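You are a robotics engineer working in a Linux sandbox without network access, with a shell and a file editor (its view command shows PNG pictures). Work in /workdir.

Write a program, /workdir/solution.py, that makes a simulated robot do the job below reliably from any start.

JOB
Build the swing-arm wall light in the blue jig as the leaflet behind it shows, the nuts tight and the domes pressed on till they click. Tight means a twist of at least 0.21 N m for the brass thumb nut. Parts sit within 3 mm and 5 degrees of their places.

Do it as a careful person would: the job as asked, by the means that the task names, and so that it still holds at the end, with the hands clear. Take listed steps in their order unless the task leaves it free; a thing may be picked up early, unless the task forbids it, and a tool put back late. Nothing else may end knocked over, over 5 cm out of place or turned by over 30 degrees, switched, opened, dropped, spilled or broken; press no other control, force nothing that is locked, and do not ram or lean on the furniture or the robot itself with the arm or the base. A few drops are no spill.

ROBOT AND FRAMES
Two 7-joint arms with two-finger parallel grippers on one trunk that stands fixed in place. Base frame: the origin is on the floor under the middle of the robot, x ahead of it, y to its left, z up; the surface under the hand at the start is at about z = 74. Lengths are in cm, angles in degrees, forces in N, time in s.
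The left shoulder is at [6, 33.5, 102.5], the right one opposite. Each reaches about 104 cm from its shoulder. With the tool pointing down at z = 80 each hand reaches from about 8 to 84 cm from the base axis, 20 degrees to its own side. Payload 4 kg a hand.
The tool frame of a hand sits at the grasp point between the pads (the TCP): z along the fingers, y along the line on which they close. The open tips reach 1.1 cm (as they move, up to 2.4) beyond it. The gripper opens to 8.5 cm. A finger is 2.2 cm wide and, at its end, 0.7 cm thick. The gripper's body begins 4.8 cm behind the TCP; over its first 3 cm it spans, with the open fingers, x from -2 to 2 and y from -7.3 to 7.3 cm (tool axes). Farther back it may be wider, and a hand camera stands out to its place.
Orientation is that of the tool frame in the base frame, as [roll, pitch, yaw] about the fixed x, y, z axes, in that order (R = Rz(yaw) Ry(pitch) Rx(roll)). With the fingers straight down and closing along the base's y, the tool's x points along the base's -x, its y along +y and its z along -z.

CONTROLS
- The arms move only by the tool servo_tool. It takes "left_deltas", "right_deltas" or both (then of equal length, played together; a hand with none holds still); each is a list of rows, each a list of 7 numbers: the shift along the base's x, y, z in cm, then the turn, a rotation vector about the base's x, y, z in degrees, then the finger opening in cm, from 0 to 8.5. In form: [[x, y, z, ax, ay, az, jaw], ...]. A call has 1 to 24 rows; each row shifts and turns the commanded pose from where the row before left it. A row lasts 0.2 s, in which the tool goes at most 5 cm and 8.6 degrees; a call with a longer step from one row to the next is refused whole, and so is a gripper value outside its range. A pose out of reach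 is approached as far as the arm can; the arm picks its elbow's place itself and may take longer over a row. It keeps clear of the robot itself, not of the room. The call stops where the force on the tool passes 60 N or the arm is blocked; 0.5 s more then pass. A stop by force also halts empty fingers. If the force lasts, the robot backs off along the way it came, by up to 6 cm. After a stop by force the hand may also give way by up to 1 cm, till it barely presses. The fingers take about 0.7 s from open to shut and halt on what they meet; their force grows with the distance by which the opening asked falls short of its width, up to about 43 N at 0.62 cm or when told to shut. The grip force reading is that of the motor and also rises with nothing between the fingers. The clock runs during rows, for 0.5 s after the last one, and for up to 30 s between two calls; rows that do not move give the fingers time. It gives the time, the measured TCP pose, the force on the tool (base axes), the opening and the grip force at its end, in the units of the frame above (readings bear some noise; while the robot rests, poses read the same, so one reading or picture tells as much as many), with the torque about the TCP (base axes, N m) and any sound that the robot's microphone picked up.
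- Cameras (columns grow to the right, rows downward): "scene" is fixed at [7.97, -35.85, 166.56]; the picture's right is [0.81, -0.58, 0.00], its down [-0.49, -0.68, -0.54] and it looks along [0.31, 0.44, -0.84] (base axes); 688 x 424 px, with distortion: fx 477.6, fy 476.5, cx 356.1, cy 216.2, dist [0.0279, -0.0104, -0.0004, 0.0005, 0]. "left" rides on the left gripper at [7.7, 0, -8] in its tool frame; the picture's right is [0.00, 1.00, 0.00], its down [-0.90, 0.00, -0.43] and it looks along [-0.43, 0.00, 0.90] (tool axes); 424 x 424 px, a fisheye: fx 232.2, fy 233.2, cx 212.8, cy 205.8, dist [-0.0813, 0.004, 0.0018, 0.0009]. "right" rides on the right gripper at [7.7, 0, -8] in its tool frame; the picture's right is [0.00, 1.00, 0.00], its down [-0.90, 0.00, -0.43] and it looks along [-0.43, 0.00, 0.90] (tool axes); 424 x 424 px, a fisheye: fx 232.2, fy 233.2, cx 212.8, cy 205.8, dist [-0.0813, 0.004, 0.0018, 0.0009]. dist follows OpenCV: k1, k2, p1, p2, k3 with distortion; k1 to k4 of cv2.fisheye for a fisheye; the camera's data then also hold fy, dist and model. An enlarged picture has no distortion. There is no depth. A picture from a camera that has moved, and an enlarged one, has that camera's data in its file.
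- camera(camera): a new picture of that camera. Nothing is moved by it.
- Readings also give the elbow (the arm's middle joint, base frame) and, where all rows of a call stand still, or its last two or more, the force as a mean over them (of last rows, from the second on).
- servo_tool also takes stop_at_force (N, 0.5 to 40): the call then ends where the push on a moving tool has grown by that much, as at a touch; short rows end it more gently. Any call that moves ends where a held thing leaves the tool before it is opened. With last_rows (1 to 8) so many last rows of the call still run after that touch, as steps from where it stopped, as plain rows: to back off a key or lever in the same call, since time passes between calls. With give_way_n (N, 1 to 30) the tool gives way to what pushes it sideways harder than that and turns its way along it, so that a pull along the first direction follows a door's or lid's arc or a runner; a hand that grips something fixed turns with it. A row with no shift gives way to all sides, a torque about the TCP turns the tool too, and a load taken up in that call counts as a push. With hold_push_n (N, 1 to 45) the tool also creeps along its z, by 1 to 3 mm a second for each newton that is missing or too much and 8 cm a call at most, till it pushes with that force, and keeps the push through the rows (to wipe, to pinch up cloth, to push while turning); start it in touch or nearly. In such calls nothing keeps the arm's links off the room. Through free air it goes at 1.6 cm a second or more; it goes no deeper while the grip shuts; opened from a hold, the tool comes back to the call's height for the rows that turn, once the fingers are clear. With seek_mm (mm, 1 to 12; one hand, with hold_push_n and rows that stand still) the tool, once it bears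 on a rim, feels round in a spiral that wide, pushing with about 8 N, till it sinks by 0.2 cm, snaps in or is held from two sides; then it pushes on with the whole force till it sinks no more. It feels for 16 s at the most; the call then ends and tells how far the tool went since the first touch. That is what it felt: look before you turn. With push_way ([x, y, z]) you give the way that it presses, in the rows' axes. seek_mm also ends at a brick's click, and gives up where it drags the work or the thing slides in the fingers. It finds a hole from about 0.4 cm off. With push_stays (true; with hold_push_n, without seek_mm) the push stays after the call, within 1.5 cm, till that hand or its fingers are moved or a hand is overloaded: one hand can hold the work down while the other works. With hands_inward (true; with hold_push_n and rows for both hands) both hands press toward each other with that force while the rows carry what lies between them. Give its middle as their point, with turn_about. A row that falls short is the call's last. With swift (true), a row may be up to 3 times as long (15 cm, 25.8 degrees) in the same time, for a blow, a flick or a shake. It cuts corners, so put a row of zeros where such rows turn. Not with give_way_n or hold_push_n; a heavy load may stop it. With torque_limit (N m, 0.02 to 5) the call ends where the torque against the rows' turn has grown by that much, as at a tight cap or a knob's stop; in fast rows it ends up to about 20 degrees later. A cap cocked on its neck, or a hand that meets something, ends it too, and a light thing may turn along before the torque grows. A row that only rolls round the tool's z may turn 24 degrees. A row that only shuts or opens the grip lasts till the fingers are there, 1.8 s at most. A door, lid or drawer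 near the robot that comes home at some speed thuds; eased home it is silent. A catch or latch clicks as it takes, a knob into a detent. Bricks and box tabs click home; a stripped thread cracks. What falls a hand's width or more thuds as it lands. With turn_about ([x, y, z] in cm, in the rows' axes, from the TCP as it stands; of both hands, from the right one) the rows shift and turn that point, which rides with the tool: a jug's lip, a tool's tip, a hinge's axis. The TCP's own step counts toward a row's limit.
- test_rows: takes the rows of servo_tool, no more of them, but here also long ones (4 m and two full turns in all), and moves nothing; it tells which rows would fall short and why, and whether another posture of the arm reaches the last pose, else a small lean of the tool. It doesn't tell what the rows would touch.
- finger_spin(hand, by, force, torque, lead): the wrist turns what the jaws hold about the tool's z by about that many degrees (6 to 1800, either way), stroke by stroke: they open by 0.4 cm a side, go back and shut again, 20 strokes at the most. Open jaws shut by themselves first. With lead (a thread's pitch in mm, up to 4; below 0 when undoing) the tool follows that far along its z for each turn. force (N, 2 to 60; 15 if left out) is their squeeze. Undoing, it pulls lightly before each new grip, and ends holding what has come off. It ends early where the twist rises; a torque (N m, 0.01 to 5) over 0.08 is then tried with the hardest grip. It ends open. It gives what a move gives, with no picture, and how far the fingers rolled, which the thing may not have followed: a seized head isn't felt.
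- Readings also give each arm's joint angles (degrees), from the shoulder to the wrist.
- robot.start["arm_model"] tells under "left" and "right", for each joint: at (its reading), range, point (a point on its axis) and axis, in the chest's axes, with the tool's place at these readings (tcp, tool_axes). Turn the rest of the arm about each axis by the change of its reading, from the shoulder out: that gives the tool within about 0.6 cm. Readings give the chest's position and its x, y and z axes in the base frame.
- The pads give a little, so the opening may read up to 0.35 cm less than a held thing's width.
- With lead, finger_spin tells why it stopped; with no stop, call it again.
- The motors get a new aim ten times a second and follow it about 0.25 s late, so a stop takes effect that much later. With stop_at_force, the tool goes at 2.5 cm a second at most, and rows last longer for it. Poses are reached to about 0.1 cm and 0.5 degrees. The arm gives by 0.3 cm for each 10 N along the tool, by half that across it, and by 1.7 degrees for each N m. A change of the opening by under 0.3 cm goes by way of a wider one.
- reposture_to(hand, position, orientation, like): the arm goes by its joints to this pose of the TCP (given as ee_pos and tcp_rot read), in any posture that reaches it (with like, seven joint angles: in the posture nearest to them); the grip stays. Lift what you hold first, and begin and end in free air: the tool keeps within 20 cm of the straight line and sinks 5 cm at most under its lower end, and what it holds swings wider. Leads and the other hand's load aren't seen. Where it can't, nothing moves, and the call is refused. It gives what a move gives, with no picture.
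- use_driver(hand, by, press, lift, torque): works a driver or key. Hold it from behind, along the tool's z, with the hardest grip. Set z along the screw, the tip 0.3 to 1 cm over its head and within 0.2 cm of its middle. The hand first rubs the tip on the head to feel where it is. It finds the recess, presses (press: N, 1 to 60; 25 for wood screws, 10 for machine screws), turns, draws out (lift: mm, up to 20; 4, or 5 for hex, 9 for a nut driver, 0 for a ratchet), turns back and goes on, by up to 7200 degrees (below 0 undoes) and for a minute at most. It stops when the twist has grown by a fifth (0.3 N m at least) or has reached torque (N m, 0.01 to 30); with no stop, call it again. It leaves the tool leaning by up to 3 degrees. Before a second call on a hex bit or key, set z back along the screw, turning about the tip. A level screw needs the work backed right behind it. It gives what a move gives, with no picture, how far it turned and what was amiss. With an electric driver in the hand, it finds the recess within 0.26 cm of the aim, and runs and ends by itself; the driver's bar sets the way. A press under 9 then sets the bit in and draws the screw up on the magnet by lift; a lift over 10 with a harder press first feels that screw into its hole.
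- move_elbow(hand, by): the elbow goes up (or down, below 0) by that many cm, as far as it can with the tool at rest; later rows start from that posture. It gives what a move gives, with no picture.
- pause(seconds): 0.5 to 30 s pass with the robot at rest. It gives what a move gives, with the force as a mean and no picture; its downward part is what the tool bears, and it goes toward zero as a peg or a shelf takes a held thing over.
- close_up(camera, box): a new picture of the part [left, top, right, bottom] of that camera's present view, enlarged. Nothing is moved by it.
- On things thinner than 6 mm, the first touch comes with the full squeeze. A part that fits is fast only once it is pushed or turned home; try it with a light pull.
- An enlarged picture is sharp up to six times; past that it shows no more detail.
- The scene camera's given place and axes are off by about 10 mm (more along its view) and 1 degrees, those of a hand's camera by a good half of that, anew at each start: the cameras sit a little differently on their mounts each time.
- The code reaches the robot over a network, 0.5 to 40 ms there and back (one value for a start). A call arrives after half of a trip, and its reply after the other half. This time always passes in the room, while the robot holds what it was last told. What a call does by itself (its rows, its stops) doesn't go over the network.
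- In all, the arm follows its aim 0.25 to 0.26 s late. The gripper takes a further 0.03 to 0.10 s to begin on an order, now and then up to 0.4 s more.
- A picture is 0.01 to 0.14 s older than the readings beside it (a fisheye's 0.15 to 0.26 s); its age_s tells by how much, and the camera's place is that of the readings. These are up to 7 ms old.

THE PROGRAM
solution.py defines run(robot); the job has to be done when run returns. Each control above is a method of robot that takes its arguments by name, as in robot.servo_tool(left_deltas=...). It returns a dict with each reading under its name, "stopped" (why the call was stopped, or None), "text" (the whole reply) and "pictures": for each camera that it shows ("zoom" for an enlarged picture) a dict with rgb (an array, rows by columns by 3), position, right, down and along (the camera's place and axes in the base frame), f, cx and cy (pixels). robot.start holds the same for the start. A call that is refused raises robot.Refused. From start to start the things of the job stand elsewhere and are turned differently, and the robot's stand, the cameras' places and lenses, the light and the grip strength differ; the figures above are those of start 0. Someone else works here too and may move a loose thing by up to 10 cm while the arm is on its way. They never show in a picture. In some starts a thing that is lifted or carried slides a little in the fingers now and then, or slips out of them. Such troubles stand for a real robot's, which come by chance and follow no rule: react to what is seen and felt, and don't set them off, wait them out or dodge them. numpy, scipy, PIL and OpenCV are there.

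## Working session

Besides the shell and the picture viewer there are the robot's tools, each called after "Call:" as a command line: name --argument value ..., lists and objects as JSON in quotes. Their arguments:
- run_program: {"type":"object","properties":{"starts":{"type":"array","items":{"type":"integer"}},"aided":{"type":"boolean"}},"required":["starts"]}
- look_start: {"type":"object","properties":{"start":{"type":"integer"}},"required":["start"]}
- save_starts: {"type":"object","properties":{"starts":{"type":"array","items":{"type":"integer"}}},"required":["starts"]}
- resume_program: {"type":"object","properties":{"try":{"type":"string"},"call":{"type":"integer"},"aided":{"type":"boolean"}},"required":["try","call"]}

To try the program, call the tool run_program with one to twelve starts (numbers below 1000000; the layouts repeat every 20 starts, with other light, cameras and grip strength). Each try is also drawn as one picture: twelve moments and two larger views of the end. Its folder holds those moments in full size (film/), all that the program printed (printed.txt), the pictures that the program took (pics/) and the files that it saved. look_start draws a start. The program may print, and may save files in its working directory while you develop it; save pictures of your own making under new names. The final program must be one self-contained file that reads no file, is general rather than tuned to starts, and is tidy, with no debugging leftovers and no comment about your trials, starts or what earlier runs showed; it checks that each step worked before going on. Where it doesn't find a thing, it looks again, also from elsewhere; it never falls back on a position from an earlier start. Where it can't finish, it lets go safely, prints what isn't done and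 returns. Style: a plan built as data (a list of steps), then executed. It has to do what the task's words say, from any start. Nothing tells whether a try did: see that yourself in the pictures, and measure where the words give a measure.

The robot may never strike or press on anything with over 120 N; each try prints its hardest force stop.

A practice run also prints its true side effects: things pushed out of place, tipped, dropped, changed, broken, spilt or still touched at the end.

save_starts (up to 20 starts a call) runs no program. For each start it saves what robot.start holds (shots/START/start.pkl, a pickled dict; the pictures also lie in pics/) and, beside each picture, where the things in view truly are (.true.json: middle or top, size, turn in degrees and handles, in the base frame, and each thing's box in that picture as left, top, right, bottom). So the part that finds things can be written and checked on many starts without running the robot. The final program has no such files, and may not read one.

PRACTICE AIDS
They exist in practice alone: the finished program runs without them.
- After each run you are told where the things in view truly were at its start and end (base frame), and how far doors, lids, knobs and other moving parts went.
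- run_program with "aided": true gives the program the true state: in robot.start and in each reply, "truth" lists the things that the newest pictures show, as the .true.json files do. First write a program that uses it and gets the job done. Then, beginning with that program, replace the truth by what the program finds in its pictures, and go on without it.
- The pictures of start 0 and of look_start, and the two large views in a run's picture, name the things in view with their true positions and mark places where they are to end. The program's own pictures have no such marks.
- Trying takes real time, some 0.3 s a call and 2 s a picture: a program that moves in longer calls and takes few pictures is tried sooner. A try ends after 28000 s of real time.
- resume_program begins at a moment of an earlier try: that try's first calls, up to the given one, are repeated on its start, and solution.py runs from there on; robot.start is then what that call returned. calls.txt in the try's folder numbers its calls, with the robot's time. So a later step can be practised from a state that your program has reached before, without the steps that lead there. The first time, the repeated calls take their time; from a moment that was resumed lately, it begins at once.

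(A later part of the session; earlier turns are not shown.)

Call:
run_program --starts '[110,111,112,113,114,115,116,117,118,119]'

```text
start 110: the program ran to its end; ended at 1284 s after 785 calls; force stops 0; side effects: none; picture: runs/032_start110/film.png
truly, at the start (base frame, cm): short twin-rod arm middle [50.3, 36.0, 76.1], turned 180.0 degrees; short twin-rod arm middle [50.3, -17.0, 76.1], turned 180.0 degrees; black wall bracket middle [62.1, 48.5, 76.6], turned 139.0 degrees; black lamp head middle [52.3, -33.2, 76.4], turned 38.0 degrees; flat-sided brass pivot middle [40.1, 44.9, 78.3], turned -82.0 degrees; red friction washer middle [37.0, 28.0, 76.6], turned -90.0 degrees; flat-sided brass pivot middle [43.7, 20.7, 78.3], turned -90.0 degrees; red friction washer middle [37.0, 20.7, 76.6], turned -90.0 degrees; flat-sided brass pivot middle [31.6, 37.3, 77.8], turned -64.0 degrees; red friction washer middle [37.0, 13.4, 76.6], turned -90.0 degrees; brass thumb nut middle [36.7, 5.6, 75.8], turned -90.0 degrees; brass dome middle [43.5, 5.6, 76.3], turned -90.0 degrees; brass thumb nut middle [36.7, -1.7, 75.8], turned -90.0 degrees; brass dome middle [43.5, -1.7, 76.3], turned -90.0 degrees; brass thumb nut middle [35.7, -7.4, 75.8], turned -12.0 degrees; brass dome middle [43.5, -9.0, 76.3], turned -90.0 degrees
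truly, at the end (base frame, cm): short twin-rod arm middle [55.5, 17.9, 79.4], turned 115.0 degrees; short twin-rod arm middle [55.5, 1.2, 81.6], turned -115.0 degrees; black wall bracket middle [54.6, 26.7, 81.6], turned -91.0 degrees; black lamp head middle [56.2, -7.6, 79.4], turned -90.0 degrees; flat-sided brass pivot middle [51.4, 26.8, 81.0], turned -93.0 degrees; red friction washer middle [51.4, 26.8, 80.5], turned -93.0 degrees; flat-sided brass pivot middle [51.4, -7.6, 81.0], turned -93.0 degrees; red friction washer middle [59.4, 9.6, 80.5], turned -90.0 degrees; flat-sided brass pivot middle [59.4, 9.6, 81.0], turned -93.0 degrees; red friction washer middle [51.3, -7.6, 80.5], turned -92.0 degrees; brass thumb nut middle [51.4, 26.8, 83.1], turned -102.0 degrees; brass dome middle [51.4, 26.8, 83.8], turned -86.0 degrees; brass thumb nut middle [59.4, 9.6, 83.1], turned -109.0 degrees; brass dome middle [59.4, 9.6, 83.8], turned -96.0 degrees; brass thumb nut middle [51.4, -7.6, 83.1], turned -25.0 degrees; brass dome middle [51.4, -7.6, 83.8], turned -85.0 degrees
put on the nut (right): the nut has slipped out of the fingers
put on the nut (right): the nut has slipped out of the fingers

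start 111: the program ran to its end; ended at 1055 s after 723 calls; force stops 0; side effects: none; picture: runs/032_start111/film.png
truly, at the start (base frame, cm): short twin-rod arm middle [45.3, 21.0, 76.1], turned -180.0 degrees; short twin-rod arm middle [45.3, -32.0, 76.1], turned -180.0 degrees; black wall bracket middle [43.6, 33.7, 76.6], turned -140.0 degrees; black lamp head middle [51.4, -45.0, 77.3], turned -136.0 degrees; flat-sided brass pivot middle [26.2, 20.3, 77.6], turned -94.0 degrees; red friction washer middle [32.0, 13.0, 76.6], turned -90.0 degrees; flat-sided brass pivot middle [38.7, 5.7, 78.3], turned -90.0 degrees; red friction washer middle [32.0, 5.7, 76.6], turned -90.0 degrees; flat-sided brass pivot middle [33.7, 28.3, 78.3], turned -74.0 degrees; red friction washer middle [32.0, -1.6, 76.6], turned -90.0 degrees; brass thumb nut middle [31.7, -9.4, 75.8], turned -90.0 degrees; brass dome middle [38.5, -9.4, 76.3], turned -90.0 degrees; brass thumb nut middle [31.7, -16.7, 75.8], turned -90.0 degrees; brass dome middle [38.5, -16.7, 76.3], turned -90.0 degrees; brass thumb nut middle [31.7, -24.0, 75.8], turned -90.0 degrees; brass dome middle [38.5, -24.0, 76.3], turned -90.0 degrees
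truly, at the end (base frame, cm): short twin-rod arm middle [50.6, 2.9, 79.4], turned 115.0 degrees; short twin-rod arm middle [50.6, -13.7, 81.6], turned -115.0 degrees; black wall bracket middle [49.7, 11.7, 81.6], turned -91.0 degrees; black lamp head middle [51.3, -22.6, 79.4], turned -90.0 degrees; flat-sided brass pivot middle [54.5, -5.4, 81.0], turned -93.0 degrees; red friction washer middle [46.5, 11.8, 80.5], turned -87.0 degrees; flat-sided brass pivot middle [46.5, -22.6, 81.0], turned -92.0 degrees; red friction washer middle [54.5, -5.4, 80.5], turned -89.0 degrees; flat-sided brass pivot middle [46.5, 11.8, 81.0], turned -91.0 degrees; red friction washer middle [46.5, -22.6, 80.5], turned -96.0 degrees; brass thumb nut middle [46.5, 11.8, 83.1], turned -105.0 degrees; brass dome middle [46.5, 11.8, 83.8], turned -95.0 degrees; brass thumb nut middle [46.5, -22.6, 83.1], turned -103.0 degrees; brass dome middle [54.5, -5.4, 83.8], turned -93.0 degrees; brass thumb nut middle [54.5, -5.4, 83.1], turned -106.0 degrees; brass dome middle [46.5, -22.6, 83.8], turned -94.0 degrees
put on the arm (right and middle): the arm is not where it was

start 112: the program ran to its end; ended at 1312 s after 843 calls; force stops 0; side effects: none; picture: runs/032_start112/film.png
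truly, at the start (base frame, cm): short twin-rod arm middle [55.3, 36.0, 76.1], turned 180.0 degrees; short twin-rod arm middle [55.3, -17.0, 76.1], turned 180.0 degrees; black wall bracket middle [55.7, 44.5, 78.0], turned -90.0 degrees; black lamp head middle [66.6, -30.9, 76.5], turned 16.0 degrees; flat-sided brass pivot middle [58.4, 52.3, 77.1], turned 47.0 degrees; red friction washer middle [42.0, 28.0, 76.6], turned -90.0 degrees; flat-sided brass pivot middle [39.1, 34.3, 78.3], turned -113.0 degrees; red friction washer middle [42.0, 20.7, 76.6], turned -90.0 degrees; flat-sided brass pivot middle [48.7, 13.4, 78.3], turned -90.0 degrees; red friction washer middle [42.0, 13.4, 76.6], turned -90.0 degrees; brass thumb nut middle [41.7, 5.6, 75.8], turned -90.0 degrees; brass dome middle [48.5, 5.6, 76.3], turned -90.0 degrees; brass thumb nut middle [41.7, -1.7, 75.8], turned -90.0 degrees; brass dome middle [48.5, -1.7, 76.3], turned -90.0 degrees; brass thumb nut middle [41.7, -9.0, 75.8], turned -90.0 degrees; brass dome middle [48.5, -9.0, 76.3], turned -90.0 degrees
truly, at the end (base frame, cm): short twin-rod arm middle [60.6, 17.8, 79.4], turned 115.0 degrees; short twin-rod arm middle [60.6, 1.2, 81.6], turned -115.0 degrees; black wall bracket middle [59.7, 26.6, 81.6], turned -90.0 degrees; black lamp head middle [61.3, -7.6, 79.4], turned -90.0 degrees; flat-sided brass pivot middle [64.5, 9.4, 81.0], turned 87.0 degrees; red friction washer middle [56.5, 26.7, 80.5], turned -92.0 degrees; flat-sided brass pivot middle [56.5, 26.6, 81.0], turned -93.0 degrees; red friction washer middle [64.5, 9.5, 80.5], turned -91.0 degrees; flat-sided brass pivot middle [56.5, -7.7, 81.0], turned -93.0 degrees; red friction washer middle [56.4, -7.7, 80.5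], turned -101.0 degrees; brass thumb nut middle [56.5, 26.6, 83.1], turned -112.0 degrees; brass dome middle [56.5, 26.6, 83.8], turned -95.0 degrees; brass thumb nut middle [64.5, 9.4, 83.1], turned -101.0 degrees; brass dome middle [64.5, 9.4, 83.8], turned -88.0 degrees; brass thumb nut middle [56.5, -7.7, 83.1], turned -112.0 degrees; brass dome middle [56.5, -7.7, 83.8], turned -92.0 degrees
put on the pivot (right): the pivot has slipped out of the fingers
put on the pivot (right): the pivot has slipped out of the fingers
put on the bracket (left): the bracket has slipped out of the fingers

start 113: the program ran to its end; ended at 1020 s after 694 calls; force stops 0; side effects: none; picture: runs/032_start113/film.png
truly, at the start (base frame, cm): short twin-rod arm middle [50.3, 26.0, 76.1], turned -180.0 degrees; short twin-rod arm middle [50.3, -27.0, 76.1], turned -180.0 degrees; black wall bracket middle [55.1, 41.4, 76.5], turned -115.0 degrees; black lamp head middle [57.1, -40.8, 77.2], turned -139.0 degrees; flat-sided brass pivot middle [43.7, 18.0, 78.3], turned -90.0 degrees; red friction washer middle [37.0, 18.0, 76.6], turned -90.0 degrees; flat-sided brass pivot middle [43.7, 10.7, 78.3], turned -90.0 degrees; red friction washer middle [37.0, 10.7, 76.6], turned -90.0 degrees; flat-sided brass pivot middle [43.7, 3.4, 78.3], turned -90.0 degrees; red friction washer middle [37.0, 3.4, 76.6], turned -90.0 degrees; brass thumb nut middle [36.7, -4.4, 75.8], turned -90.0 degrees; brass dome middle [43.5, -4.4, 76.3], turned -90.0 degrees; brass thumb nut middle [36.7, -11.7, 75.8], turned -90.0 degrees; brass dome middle [43.5, -11.7, 76.3], turned -90.0 degrees; brass thumb nut middle [38.1, -17.8, 75.8], turned 99.0 degrees; brass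 dome middle [43.5, -19.0, 76.3], turned -90.0 degrees
truly, at the end (base frame, cm): short twin-rod arm middle [55.7, 7.9, 79.4], turned 115.0 degrees; short twin-rod arm middle [55.6, -8.8, 81.6], turned -115.0 degrees; black wall bracket middle [54.8, 16.7, 81.6], turned -91.0 degrees; black lamp head middle [56.3, -17.6, 79.4], turned -90.0 degrees; flat-sided brass pivot middle [51.5, 16.8, 81.0], turned -92.0 degrees; red friction washer middle [51.6, 16.8, 80.5], turned -89.0 degrees; flat-sided brass pivot middle [59.5, -0.4, 81.0], turned -93.0 degrees; red friction washer middle [59.6, -0.5, 80.5], turned -91.0 degrees; flat-sided brass pivot middle [51.5, -17.6, 81.0], turned -92.0 degrees; red friction washer middle [51.5, -17.6, 80.5], turned -91.0 degrees; brass thumb nut middle [51.5, 16.8, 83.1], turned -103.0 degrees; brass dome middle [51.5, 16.8, 83.8], turned -91.0 degrees; brass thumb nut middle [59.5, -0.4, 83.1], turned -109.0 degrees; brass dome middle [59.5, -0.4, 83.8], turned -94.0 degrees; brass thumb nut middle [51.5, -17.6, 83.1], turned 86.0 degrees; brass dome middle [51.5, -17.6, 83.8], turned -85.0 degrees
put on the dome (left): the dome is not where it was

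start 114: the program ran to its end; ended at 1007 s after 651 calls; force stops 0; side effects: none; picture: runs/032_start114/film.png
truly, at the start (base frame, cm): short twin-rod arm middle [50.3, 26.0, 76.1], turned -180.0 degrees; short twin-rod arm middle [50.3, -27.0, 76.1], turned -180.0 degrees; black wall bracket middle [45.9, 39.7, 76.6], turned 119.0 degrees; black lamp head middle [57.9, -40.9, 76.5], turned -34.0 degrees; flat-sided brass pivot middle [43.7, 18.0, 78.3], turned -90.0 degrees; red friction washer middle [37.0, 18.0, 76.6], turned -90.0 degrees; flat-sided brass pivot middle [43.7, 10.7, 78.3], turned -90.0 degrees; red friction washer middle [37.0, 10.7, 76.6], turned -90.0 degrees; flat-sided brass pivot middle [43.7, 3.4, 78.3], turned -90.0 degrees; red friction washer middle [37.0, 3.4, 76.6], turned -90.0 degrees; brass thumb nut middle [35.4, -6.0, 75.8], turned 5.0 degrees; brass dome middle [43.5, -4.4, 76.3], turned -90.0 degrees; brass thumb nut middle [36.7, -11.7, 75.8], turned -90.0 degrees; brass dome middle [43.5, -11.7, 76.3], turned -90.0 degrees; brass thumb nut middle [34.9, -17.3, 75.8], turned -98.0 degrees; brass dome middle [43.5, -19.0, 76.3], turned -90.0 degrees
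truly, at the end (base frame, cm): short twin-rod arm middle [55.6, 7.9, 79.4], turned 115.0 degrees; short twin-rod arm middle [55.6, -8.8, 81.6], turned -115.0 degrees; black wall bracket middle [54.7, 16.7, 81.6], turned -91.0 degrees; black lamp head middle [56.3, -17.6, 79.4], turned -90.0 degrees; flat-sided brass pivot middle [51.5, 16.7, 81.0], turned -93.0 degrees; red friction washer middle [51.5, 16.7, 80.5], turned -87.0 degrees; flat-sided brass pivot middle [59.5, -0.4, 81.0], turned -93.0 degrees; red friction washer middle [59.4, -0.4, 80.5], turned -88.0 degrees; flat-sided brass pivot middle [51.5, -17.7, 81.0], turned -93.0 degrees; red friction washer middle [51.4, -17.7, 80.5], turned -90.0 degrees; brass thumb nut middle [51.5, 16.7, 83.1], turned -9.0 degrees; brass dome middle [51.5, 16.7, 83.8], turned -83.0 degrees; brass thumb nut middle [51.5, -17.7, 83.1], turned -108.0 degrees; brass dome middle [59.5, -0.4, 83.8], turned -87.0 degrees; brass thumb nut middle [59.5, -0.4, 83.1], turned -115.0 degrees; brass dome middle [51.5, -17.7, 83.8], turned -93.0 degrees

start 115: the program ran to its end; ended at 1150 s after 767 calls; force stops 0; side effects: none; picture: runs/032_start115/film.png
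truly, at the start (base frame, cm): short twin-rod arm middle [50.3, 21.0, 76.1], turned -180.0 degrees; short twin-rod arm middle [50.3, -32.0, 76.1], turned -180.0 degrees; black wall bracket middle [39.0, 31.7, 77.1], turned -107.0 degrees; black lamp head middle [53.1, -47.4, 76.5], turned -124.0 degrees; flat-sided brass pivot middle [43.7, 13.0, 78.3], turned -90.0 degrees; red friction washer middle [37.0, 13.0, 76.6], turned -90.0 degrees; flat-sided brass pivot middle [53.8, 31.4, 78.3], turned -81.0 degrees; red friction washer middle [37.0, 5.7, 76.6], turned -90.0 degrees; flat-sided brass pivot middle [43.7, -1.6, 78.3], turned -90.0 degrees; red friction washer middle [37.0, -1.6, 76.6], turned -90.0 degrees; brass thumb nut middle [35.4, -9.1, 75.8], turned -104.0 degrees; brass dome middle [43.5, -9.4, 76.3], turned -90.0 degrees; brass thumb nut middle [36.7, -16.7, 75.8], turned -90.0 degrees; brass dome middle [43.5, -16.7, 76.3], turned -90.0 degrees; brass thumb nut middle [36.7, -24.0, 75.8], turned -90.0 degrees; brass dome middle [43.5, -24.0, 76.3], turned -90.0 degrees
truly, at the end (base frame, cm): short twin-rod arm middle [55.6, 2.8, 79.4], turned 115.0 degrees; short twin-rod arm middle [55.6, -13.8, 81.6], turned -115.0 degrees; black wall bracket middle [54.6, 11.7, 81.6], turned -90.0 degrees; black lamp head middle [56.3, -22.6, 79.4], turned -90.0 degrees; flat-sided brass pivot middle [51.5, 11.7, 81.0], turned -93.0 degrees; red friction washer middle [51.5, 11.7, 80.5], turned -88.0 degrees; flat-sided brass pivot middle [59.5, -5.5, 81.0], turned -93.0 degrees; red friction washer middle [59.4, -5.5, 80.5], turned -87.0 degrees; flat-sided brass pivot middle [51.5, -22.7, 81.0], turned -92.0 degrees; red friction washer middle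 [51.4, -22.7, 80.5], turned -87.0 degrees; brass thumb nut middle [51.5, 11.7, 83.1], turned -121.0 degrees; brass dome middle [51.5, 11.7, 83.8], turned -91.0 degrees; brass thumb nut middle [59.5, -5.5, 83.1], turned -107.0 degrees; brass dome middle [51.5, -22.7, 83.8], turned -93.0 degrees; brass thumb nut middle [51.5, -22.7, 83.1], turned -108.0 degrees; brass dome middle [59.5, -5.5, 83.8], turned -104.0 degrees
put on the pivot (middle): the pivot is not where it was
put on the dome (middle): the dome has slipped out of the fingers

start 116: the program ran to its end; ended at 1102 s after 694 calls; force stops 0; side effects: none; picture: runs/032_start116/film.png
truly, at the start (base frame, cm): short twin-rod arm middle [55.3, 36.0, 76.1], turned 180.0 degrees; short twin-rod arm middle [55.3, -17.0, 76.1], turned 180.0 degrees; black wall bracket middle [63.2, 47.4, 76.7], turned 163.0 degrees; black lamp head middle [67.0, -29.4, 76.7], turned -26.0 degrees; flat-sided brass pivot middle [40.8, 42.5, 78.3], turned 2.0 degrees; red friction washer middle [42.0, 28.0, 76.6], turned -90.0 degrees; flat-sided brass pivot middle [48.7, 20.7, 78.3], turned -90.0 degrees; red friction washer middle [42.0, 20.7, 76.6], turned -90.0 degrees; flat-sided brass pivot middle [36.4, 34.2, 77.7], turned -76.0 degrees; red friction washer middle [42.0, 13.4, 76.6], turned -90.0 degrees; brass thumb nut middle [41.7, 5.6, 75.8], turned -90.0 degrees; brass dome middle [48.5, 5.6, 76.3], turned -90.0 degrees; brass thumb nut middle [40.8, -3.0, 75.8], turned 120.0 degrees; brass dome middle [48.5, -1.7, 76.3], turned -90.0 degrees; brass thumb nut middle [41.7, -9.0, 75.8], turned -90.0 degrees; brass dome middle [48.5, -9.0, 76.3], turned -90.0 degrees
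truly, at the end (base frame, cm): short twin-rod arm middle [60.6, 17.8, 79.4], turned 115.0 degrees; short twin-rod arm middle [60.6, 1.2, 81.6], turned -115.0 degrees; black wall bracket middle [59.8, 26.7, 81.6], turned -91.0 degrees; black lamp head middle [61.3, -7.7, 79.4], turned -91.0 degrees; flat-sided brass pivot middle [56.5, 26.7, 81.0], turned -93.0 degrees; red friction washer middle [56.5, 26.7, 80.5], turned -92.0 degrees; flat-sided brass pivot middle [56.5, -7.7, 81.0], turned -92.0 degrees; red friction washer middle [64.4, 9.5, 80.5], turned -92.0 degrees; flat-sided brass pivot middle [64.5, 9.5, 81.0], turned -93.0 degrees; red friction washer middle [56.4, -7.6, 80.5], turned -138.0 degrees; brass thumb nut middle [56.5, 26.7, 83.1], turned -109.0 degrees; brass dome middle [56.5, 26.7, 83.8], turned -83.0 degrees; brass thumb nut middle [64.5, 9.5, 83.1], turned 105.0 degrees; brass dome middle [64.5, 9.5, 83.8], turned -82.0 degrees; brass thumb nut middle [56.5, -7.7, 83.1], turned -105.0 degrees; brass dome middle [56.5, -7.7, 83.8], turned -92.0 degrees
put on the arm (left and middle): the arm is not where it was

start 117: the program ran to its end; ended at 1033 s after 655 calls; force stops 0; side effects: none; picture: runs/032_start117/film.png
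truly, at the start (base frame, cm): short twin-rod arm middle [50.3, 31.0, 76.1], turned -180.0 degrees; short twin-rod arm middle [50.3, -22.0, 76.1], turned -180.0 degrees; black wall bracket middle [50.7, 39.5, 78.0], turned -90.0 degrees; black lamp head middle [45.2, -35.4, 76.6], turned -117.0 degrees; flat-sided brass pivot middle [40.0, 38.8, 78.3], turned -8.0 degrees; red friction washer middle [37.0, 23.0, 76.6], turned -90.0 degrees; flat-sided brass pivot middle [31.7, 30.7, 77.8], turned 33.0 degrees; red friction washer middle [37.0, 15.7, 76.6], turned -90.0 degrees; flat-sided brass pivot middle [43.7, 8.4, 78.3], turned -90.0 degrees; red friction washer middle [37.0, 8.4, 76.6], turned -90.0 degrees; brass thumb nut middle [38.3, 0.2, 75.8], turned -167.0 degrees; brass dome middle [43.5, 0.6, 76.3], turned -90.0 degrees; brass thumb nut middle [36.7, -6.7, 75.8], turned -90.0 degrees; brass dome middle [43.5, -6.7, 76.3], turned -90.0 degrees; brass thumb nut middle [36.7, -14.0, 75.8], turned -90.0 degrees; brass dome middle [43.5, -14.0, 76.3], turned -90.0 degrees
truly, at the end (base frame, cm): short twin-rod arm middle [55.6, 12.9, 79.4], turned 115.0 degrees; short twin-rod arm middle [55.5, -3.9, 81.6], turned -115.0 degrees; black wall bracket middle [54.7, 21.7, 81.6], turned -91.0 degrees; black lamp head middle [56.2, -12.7, 79.4], turned -89.0 degrees; flat-sided brass pivot middle [51.5, 21.7, 81.0], turned -93.0 degrees; red friction washer middle [51.5, 21.8, 80.5], turned -92.0 degrees; flat-sided brass pivot middle [59.5, 4.5, 81.0], turned -93.0 degrees; red friction washer middle [59.5, 4.5, 80.5], turned -89.0 degrees; flat-sided brass pivot middle [51.5, -12.8, 81.0], turned -93.0 degrees; red friction washer middle [51.4, -12.8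, 80.5], turned -89.0 degrees; brass thumb nut middle [51.5, 21.7, 83.1], turned -179.0 degrees; brass dome middle [51.5, 21.7, 83.8], turned -91.0 degrees; brass thumb nut middle [59.5, 4.5, 83.1], turned -106.0 degrees; brass dome middle [59.5, 4.5, 83.8], turned -86.0 degrees; brass thumb nut middle [51.5, -12.8, 83.1], turned -108.0 degrees; brass dome middle [51.5, -12.8, 83.8], turned -95.0 degrees

start 118: the program ran to its end; ended at 1360 s after 806 calls; force stops 0; side effects: none; picture: runs/032_start118/film.png
truly, at the start (base frame, cm): short twin-rod arm middle [55.3, 31.0, 76.1], turned -180.0 degrees; short twin-rod arm middle [55.3, -22.0, 76.1], turned -180.0 degrees; black wall bracket middle [52.3, 49.2, 76.5], turned 176.0 degrees; black lamp head middle [47.3, -34.8, 76.6], turned -123.0 degrees; flat-sided brass pivot middle [59.7, 47.6, 77.1], turned -21.0 degrees; red friction washer middle [42.0, 23.0, 76.6], turned -90.0 degrees; flat-sided brass pivot middle [36.4, 31.2, 77.6], turned -92.0 degrees; red friction washer middle [42.0, 15.7, 76.6], turned -90.0 degrees; flat-sided brass pivot middle [48.8, 10.9, 78.3], turned -48.0 degrees; red friction washer middle [42.0, 8.4, 76.6], turned -90.0 degrees; brass thumb nut middle [41.7, 0.6, 75.8], turned -90.0 degrees; brass dome middle [48.5, 0.6, 76.3], turned -90.0 degrees; brass thumb nut middle [41.1, -5.6, 75.8], turned -66.0 degrees; brass dome middle [48.5, -6.7, 76.3], turned -90.0 degrees; brass thumb nut middle [42.6, -15.9, 75.8], turned 104.0 degrees; brass dome middle [48.5, -14.0, 76.3], turned -90.0 degrees
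truly, at the end (base frame, cm): short twin-rod arm middle [60.7, 12.8, 79.4], turned 115.0 degrees; short twin-rod arm middle [60.6, -3.9, 81.6], turned -115.0 degrees; black wall bracket middle [59.7, 21.6, 81.6], turned -91.0 degrees; black lamp head middle [61.3, -12.7, 79.4], turned -90.0 degrees; flat-sided brass pivot middle [56.5, 21.6, 81.0], turned -93.0 degrees; red friction washer middle [56.6, 21.7, 80.5], turned -90.0 degrees; flat-sided brass pivot middle [64.5, 4.4, 81.0], turned -93.0 degrees; red friction washer middle [64.5, 4.4, 80.5], turned -91.0 degrees; flat-sided brass pivot middle [56.5, -12.7, 81.0], turned -93.0 degrees; red friction washer middle [56.4, -12.7, 80.5], turned -91.0 degrees; brass thumb nut middle [56.5, 21.6, 83.1], turned -123.0 degrees; brass dome middle [56.5, 21.6, 83.8], turned -93.0 degrees; brass thumb nut middle [64.5, 4.4, 83.1], turned -83.0 degrees; brass dome middle [64.5, 4.4, 83.8], turned -95.0 degrees; brass thumb nut middle [56.5, -12.7, 83.1], turned 91.0 degrees; brass dome middle [56.5, -12.7, 83.8], turned -96.0 degrees
put on the nut (right): the nut is not where it was
put on the nut (left): the nut has slipped out of the fingers

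start 119: the program ran to its end; ended at 1171 s after 698 calls; force stops 0; side effects: none; picture: runs/032_start119/film.png
truly, at the start (base frame, cm): short twin-rod arm middle [45.3, 31.0, 76.1], turned 180.0 degrees; short twin-rod arm middle [45.3, -22.0, 76.1], turned 180.0 degrees; black wall bracket middle [49.1, 43.4, 76.5], turned 158.0 degrees; black lamp head middle [47.3, -33.2, 77.4], turned 175.0 degrees; flat-sided brass pivot middle [26.5, 31.4, 77.6], turned 90.0 degrees; red friction washer middle [32.0, 23.0, 76.6], turned -90.0 degrees; flat-sided brass pivot middle [38.7, 15.7, 78.3], turned -90.0 degrees; red friction washer middle [32.0, 15.7, 76.6], turned -90.0 degrees; flat-sided brass pivot middle [38.7, 8.4, 78.3], turned -90.0 degrees; red friction washer middle [32.0, 8.4, 76.6], turned -90.0 degrees; brass thumb nut middle [31.7, 0.6, 75.8], turned -90.0 degrees; brass dome middle [38.5, 0.6, 76.3], turned -90.0 degrees; brass thumb nut middle [31.7, -6.7, 75.8], turned -90.0 degrees; brass dome middle [38.5, -6.7, 76.3], turned -90.0 degrees; brass thumb nut middle [31.7, -14.0, 75.8], turned -90.0 degrees; brass dome middle [38.5, -14.0, 76.3], turned -90.0 degrees
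truly, at the end (base frame, cm): short twin-rod arm middle [50.6, 13.0, 79.4], turned 115.0 degrees; short twin-rod arm middle [50.6, -3.8, 81.6], turned -115.0 degrees; black wall bracket middle [49.7, 21.7, 81.6], turned -92.0 degrees; black lamp head middle [51.3, -12.6, 79.4], turned -90.0 degrees; flat-sided brass pivot middle [54.5, 4.6, 81.0], turned 87.0 degrees; red friction washer middle [54.4, 4.6, 80.5], turned -90.0 degrees; flat-sided brass pivot middle [46.5, 21.8, 81.0], turned -93.0 degrees; red friction washer middle [46.5, 21.8, 80.5], turned -90.0 degrees; flat-sided brass pivot middle [46.5, -12.7, 81.0], turned -93.0 degrees; red friction washer middle [46.5, -12.6, 80.5], turned -90.0 degrees; brass thumb nut middle [46.5, 21.8, 83.1], turned -107.0 degrees; brass dome middle [46.5, 21.8, 83.8], turned -93.0 degrees; brass thumb nut middle [46.5, -12.7, 83.1], turned -106.0 degrees; brass dome middle [54.5, 4.6, 83.8], turned -87.0 degrees; brass thumb nut middle [54.5, 4.6, 83.1], turned -102.0 degrees; brass dome middle [46.5, -12.7, 83.8], turned -92.0 degrees
```

```bash
cd /workdir; ls runs/032_start110; cmp solution.py dev/final_032.py && echo same; grep -n -E "finger_spin" runs/032_start110/calls.txt | cut -c1-330; grep -c -i -E "click|snap" runs/032_start110/calls.txt; sed -n '1,3p' runs/032_start110/calls.txt | cut -c1-250; for s in runs/032_*; do echo $s spins $(grep -c finger_spin $s/calls.txt) notdone $(grep -c "not done" $s/printed.txt) $(grep -i -c -E "crack|strip" $s/calls.txt); done
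```

```text
calls.txt
film
film.png
pics
printed.txt
solution.py
same
532:532 776.0 s finger_spin
614:614 943.0 s finger_spin
696:696 1139.7 s finger_spin
698:698 1172.3 s finger_spin
700:700 1187.0 s finger_spin
0
1 0.7 s test_rows
2 4.4 s servo_tool
3 5.1 s servo_tool
runs/032_start110 spins 5 notdone 0 0
runs/032_start111 spins 3 notdone 0 0
runs/032_start112 spins 3 notdone 0 0
runs/032_start113 spins 3 notdone 0 0
runs/032_start114 spins 3 notdone 0 0
runs/032_start115 spins 3 notdone 0 0
runs/032_start116 spins 3 notdone 0 0
runs/032_start117 spins 3 notdone 0 0
runs/032_start118 spins 7 notdone 0 0
runs/032_start119 spins 7 notdone 0 0
```

View /workdir/runs/032_start112/film.png

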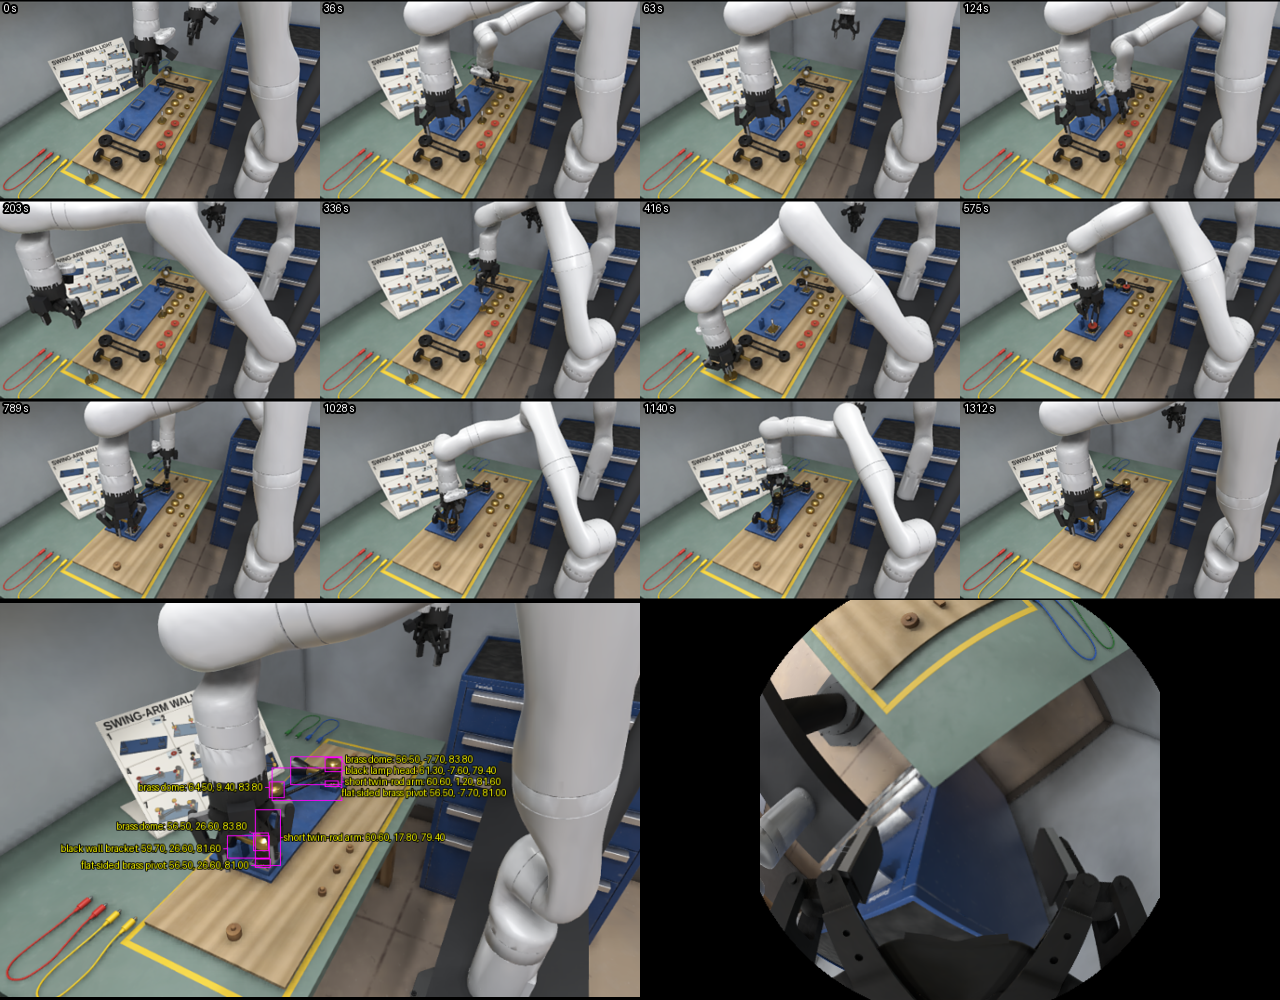

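```bash
cd /workdir && for s in 110 118 119; do echo == $s; grep -B1 -A1 finger_spin runs/032_start$s/calls.txt | tr '\n' ';' | sed 's/servo_tool/sv/g'; echo; done; grep -h "spin" runs/031_*/log.txt runs/030_*/log.txt | sed -E 's/^\[[^]]*\] *//' | sed -E 's/[0-9]+ degrees/N degrees/g; s/[0-9]+ strokes?/N strokes/g' | cut -c1-260 | sort | uniq -c | sort -rn | head -20; cat dev/x_tq.py
```

```text
== 110
531 760.3 s sv;532 776.0 s finger_spin;533 777.1 s sv;--;613 930.3 s sv;614 943.0 s finger_spin;615 944.1 s sv;--;695 1100.8 s sv;696 1139.7 s finger_spin;697 1142.8 s sv;698 1172.3 s finger_spin;699 1175.5 s sv;700 1187.0 s finger_spin;701 1188.4 s sv;
== 118
479 672.0 s sv;480 698.5 s finger_spin;481 701.5 s sv;482 734.5 s finger_spin;483 735.6 s sv;--;615 947.6 s sv;616 973.8 s finger_spin;617 976.9 s sv;618 1003.6 s finger_spin;619 1006.6 s sv;620 1018.1 s finger_spin;621 1019.2 s sv;--;703 1174.6 s sv;704 1199.6 s finger_spin;705 1202.7 s sv;706 1247.7 s finger_spin;707 1248.8 s sv;
== 119
437 601.8 s sv;438 623.8 s finger_spin;439 624.9 s sv;--;515 764.8 s sv;516 792.9 s finger_spin;517 795.7 s sv;518 821.3 s finger_spin;519 824.1 s sv;520 836.9 s finger_spin;521 838.0 s sv;--;595 980.9 s sv;596 1008.0 s finger_spin;597 1011.1 s sv;598 1048.1 s finger_spin;599 1049.3 s sv;600 1060.7 s finger_spin;601 1061.8 s sv;
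     11 spin 0.300 fingers rolled: 360.0 | strokes: 3
     10 spin 0.300 fingers rolled: 11.0 | strokes: 2 | stopped: the twist at the wrist rose to the torque asked for
      6 spin 0.300 fingers rolled: 2.0 | strokes: 2 | stopped: the twist at the wrist rose to the torque asked for
      5 spin 0.270 fingers rolled: 360.0 | strokes: 3
      5 spin 0.240 fingers rolled: 2.0 | strokes: 2 | stopped: the twist at the wrist rose to the torque asked for
      4 spin 0.300 fingers rolled: 360.0 | strokes: 4
      4 spin 0.240 fingers rolled: 120.0 | strokes: 2
      3 spin 0.300 fingers rolled: 360.0 | strokes: 5
      3 spin 0.270 fingers rolled: 360.0 | strokes: 5
      2 spin 0.300 fingers rolled: 43.0 | strokes: 2 | stopped: the twist at the wrist rose to the torque asked for
      2 spin 0.300 fingers rolled: 17.0 | strokes: 2 | stopped: the twist at the wrist rose to the torque asked for
      2 spin 0.270 fingers rolled: 360.0 | strokes: 4
      2 spin 0.270 fingers rolled: 2.0 | strokes: 2 | stopped: the twist at the wrist rose to the torque asked for
      1 spin 0.300 fingers rolled: 51.0 | strokes: 2 | stopped: the twist at the wrist rose to the torque asked for
      1 spin 0.300 fingers rolled: 39.0 | strokes: 2 | stopped: the twist at the wrist rose to the torque asked for
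      1 spin 0.300 fingers rolled: 38.0 | strokes: 2 | stopped: the twist at the wrist rose to the torque asked for
      1 spin 0.300 fingers rolled: 360.0 | strokes: 6
      1 spin 0.300 fingers rolled: 32.0 | strokes: 2 | stopped: the twist at the wrist rose to the torque asked for
      1 spin 0.300 fingers rolled: 296.0 | strokes: 4 | stopped: the twist at the wrist rose to the torque asked for
      1 spin 0.300 fingers rolled: 279.0 | strokes: 5 | stopped: the twist at the wrist rose to the torque asked for
def resumed(cell):
    grip = SITES["nut"]
    slots = [s for s in SLOTS if s.kind == "nut"]
    def ang(place):
        t = cell.reading["truth"]; T = t["things"] if isinstance(t, dict) else t
        return [x["yaw"] for x in T if norm(np.array(x["centre"][:2]) - place[:2]) < 1 and ("nut" in x["name"] or "pivot" in x["name"])]
    def state(hand, seat, *label):
        dbg(*label, "ang", ang(seat), "wrist %.0f" % hand.wrist_turn(hand.tool), hand.tool[:3, 3] - seat, hand.read("opening"), hand.read("force"), hand.read("wrist_torque"), str(cell.reading["stopped"])[:60])
    def thumb(hand, seat, limits):
        opening = 1.4
        top = seat + (NUT_HALF + tip_depth(opening)) * Z
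        hand.travel(upright(hand, top + 1.5 * Z, 40)); hand.set_jaw(opening)
        for limit in limits:
            hand.settle(upright(hand, top + 0.5 * Z, 40), within=0.05)
            hand.feel(-Z, 1.0, 4); state(hand, seat, "touch")
            cell.call("servo_tool", **{hand.name + "_deltas": [[0, 0, 0, 0, 0, 0, opening]] * 6}, hold_push_n=42); state(hand, seat, "push")
            cell.call("servo_tool", **{hand.name + "_deltas": [[0, 0, 0, *(1.5 * hand.aim[:3, 2]), opening]] * 24}, hold_push_n=42, torque_limit=limit); state(hand, seat, "turn", limit)
            hand.aim = hand.tool
            for k in range(2):
                cell.call("servo_tool", **{hand.name + "_deltas": [[0, 0, 0.4, 0, 0, 0, opening]] * 3})
            hand.aim = hand.tool
    slot = slots[0]; seat = seats(cell, slot)[0][:3, 3]
    hand = hand_for(cell, seat); hand.jaw = 3
    for k in range(4):
        try:
            put_on(cell, slots[1]); break
        except Trouble as why:
            dbg("TROUBLE", why); take_stock(cell, {slots[1]})
    def home(cell, hand):
        seat = seats(cell, slots[1])[0][:3, 3]
        state(hand, seat, "light stall")
        hand.move(shifted(hand.aim, 2.5 * Z))
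        thumb(hand, seat, (0.08, 0.14, 0.2, 0.26, 0.3, 0.33))
        lowest = seat + (tip_depth(grip.width) - grip.overlaps[0]) * Z
        hand.set_jaw(3.7)
        for k in range(3):
            hand.settle(upright(hand, lowest, 100), within=0.1)
            hand.set_jaw(0); hand.roll(-100, torque_limit=0.4); state(hand, seat, "side")
            hand.set_jaw(3.7)
        return True
    globals()["twist_home"] = home
    tighten(cell, slots[1])
```

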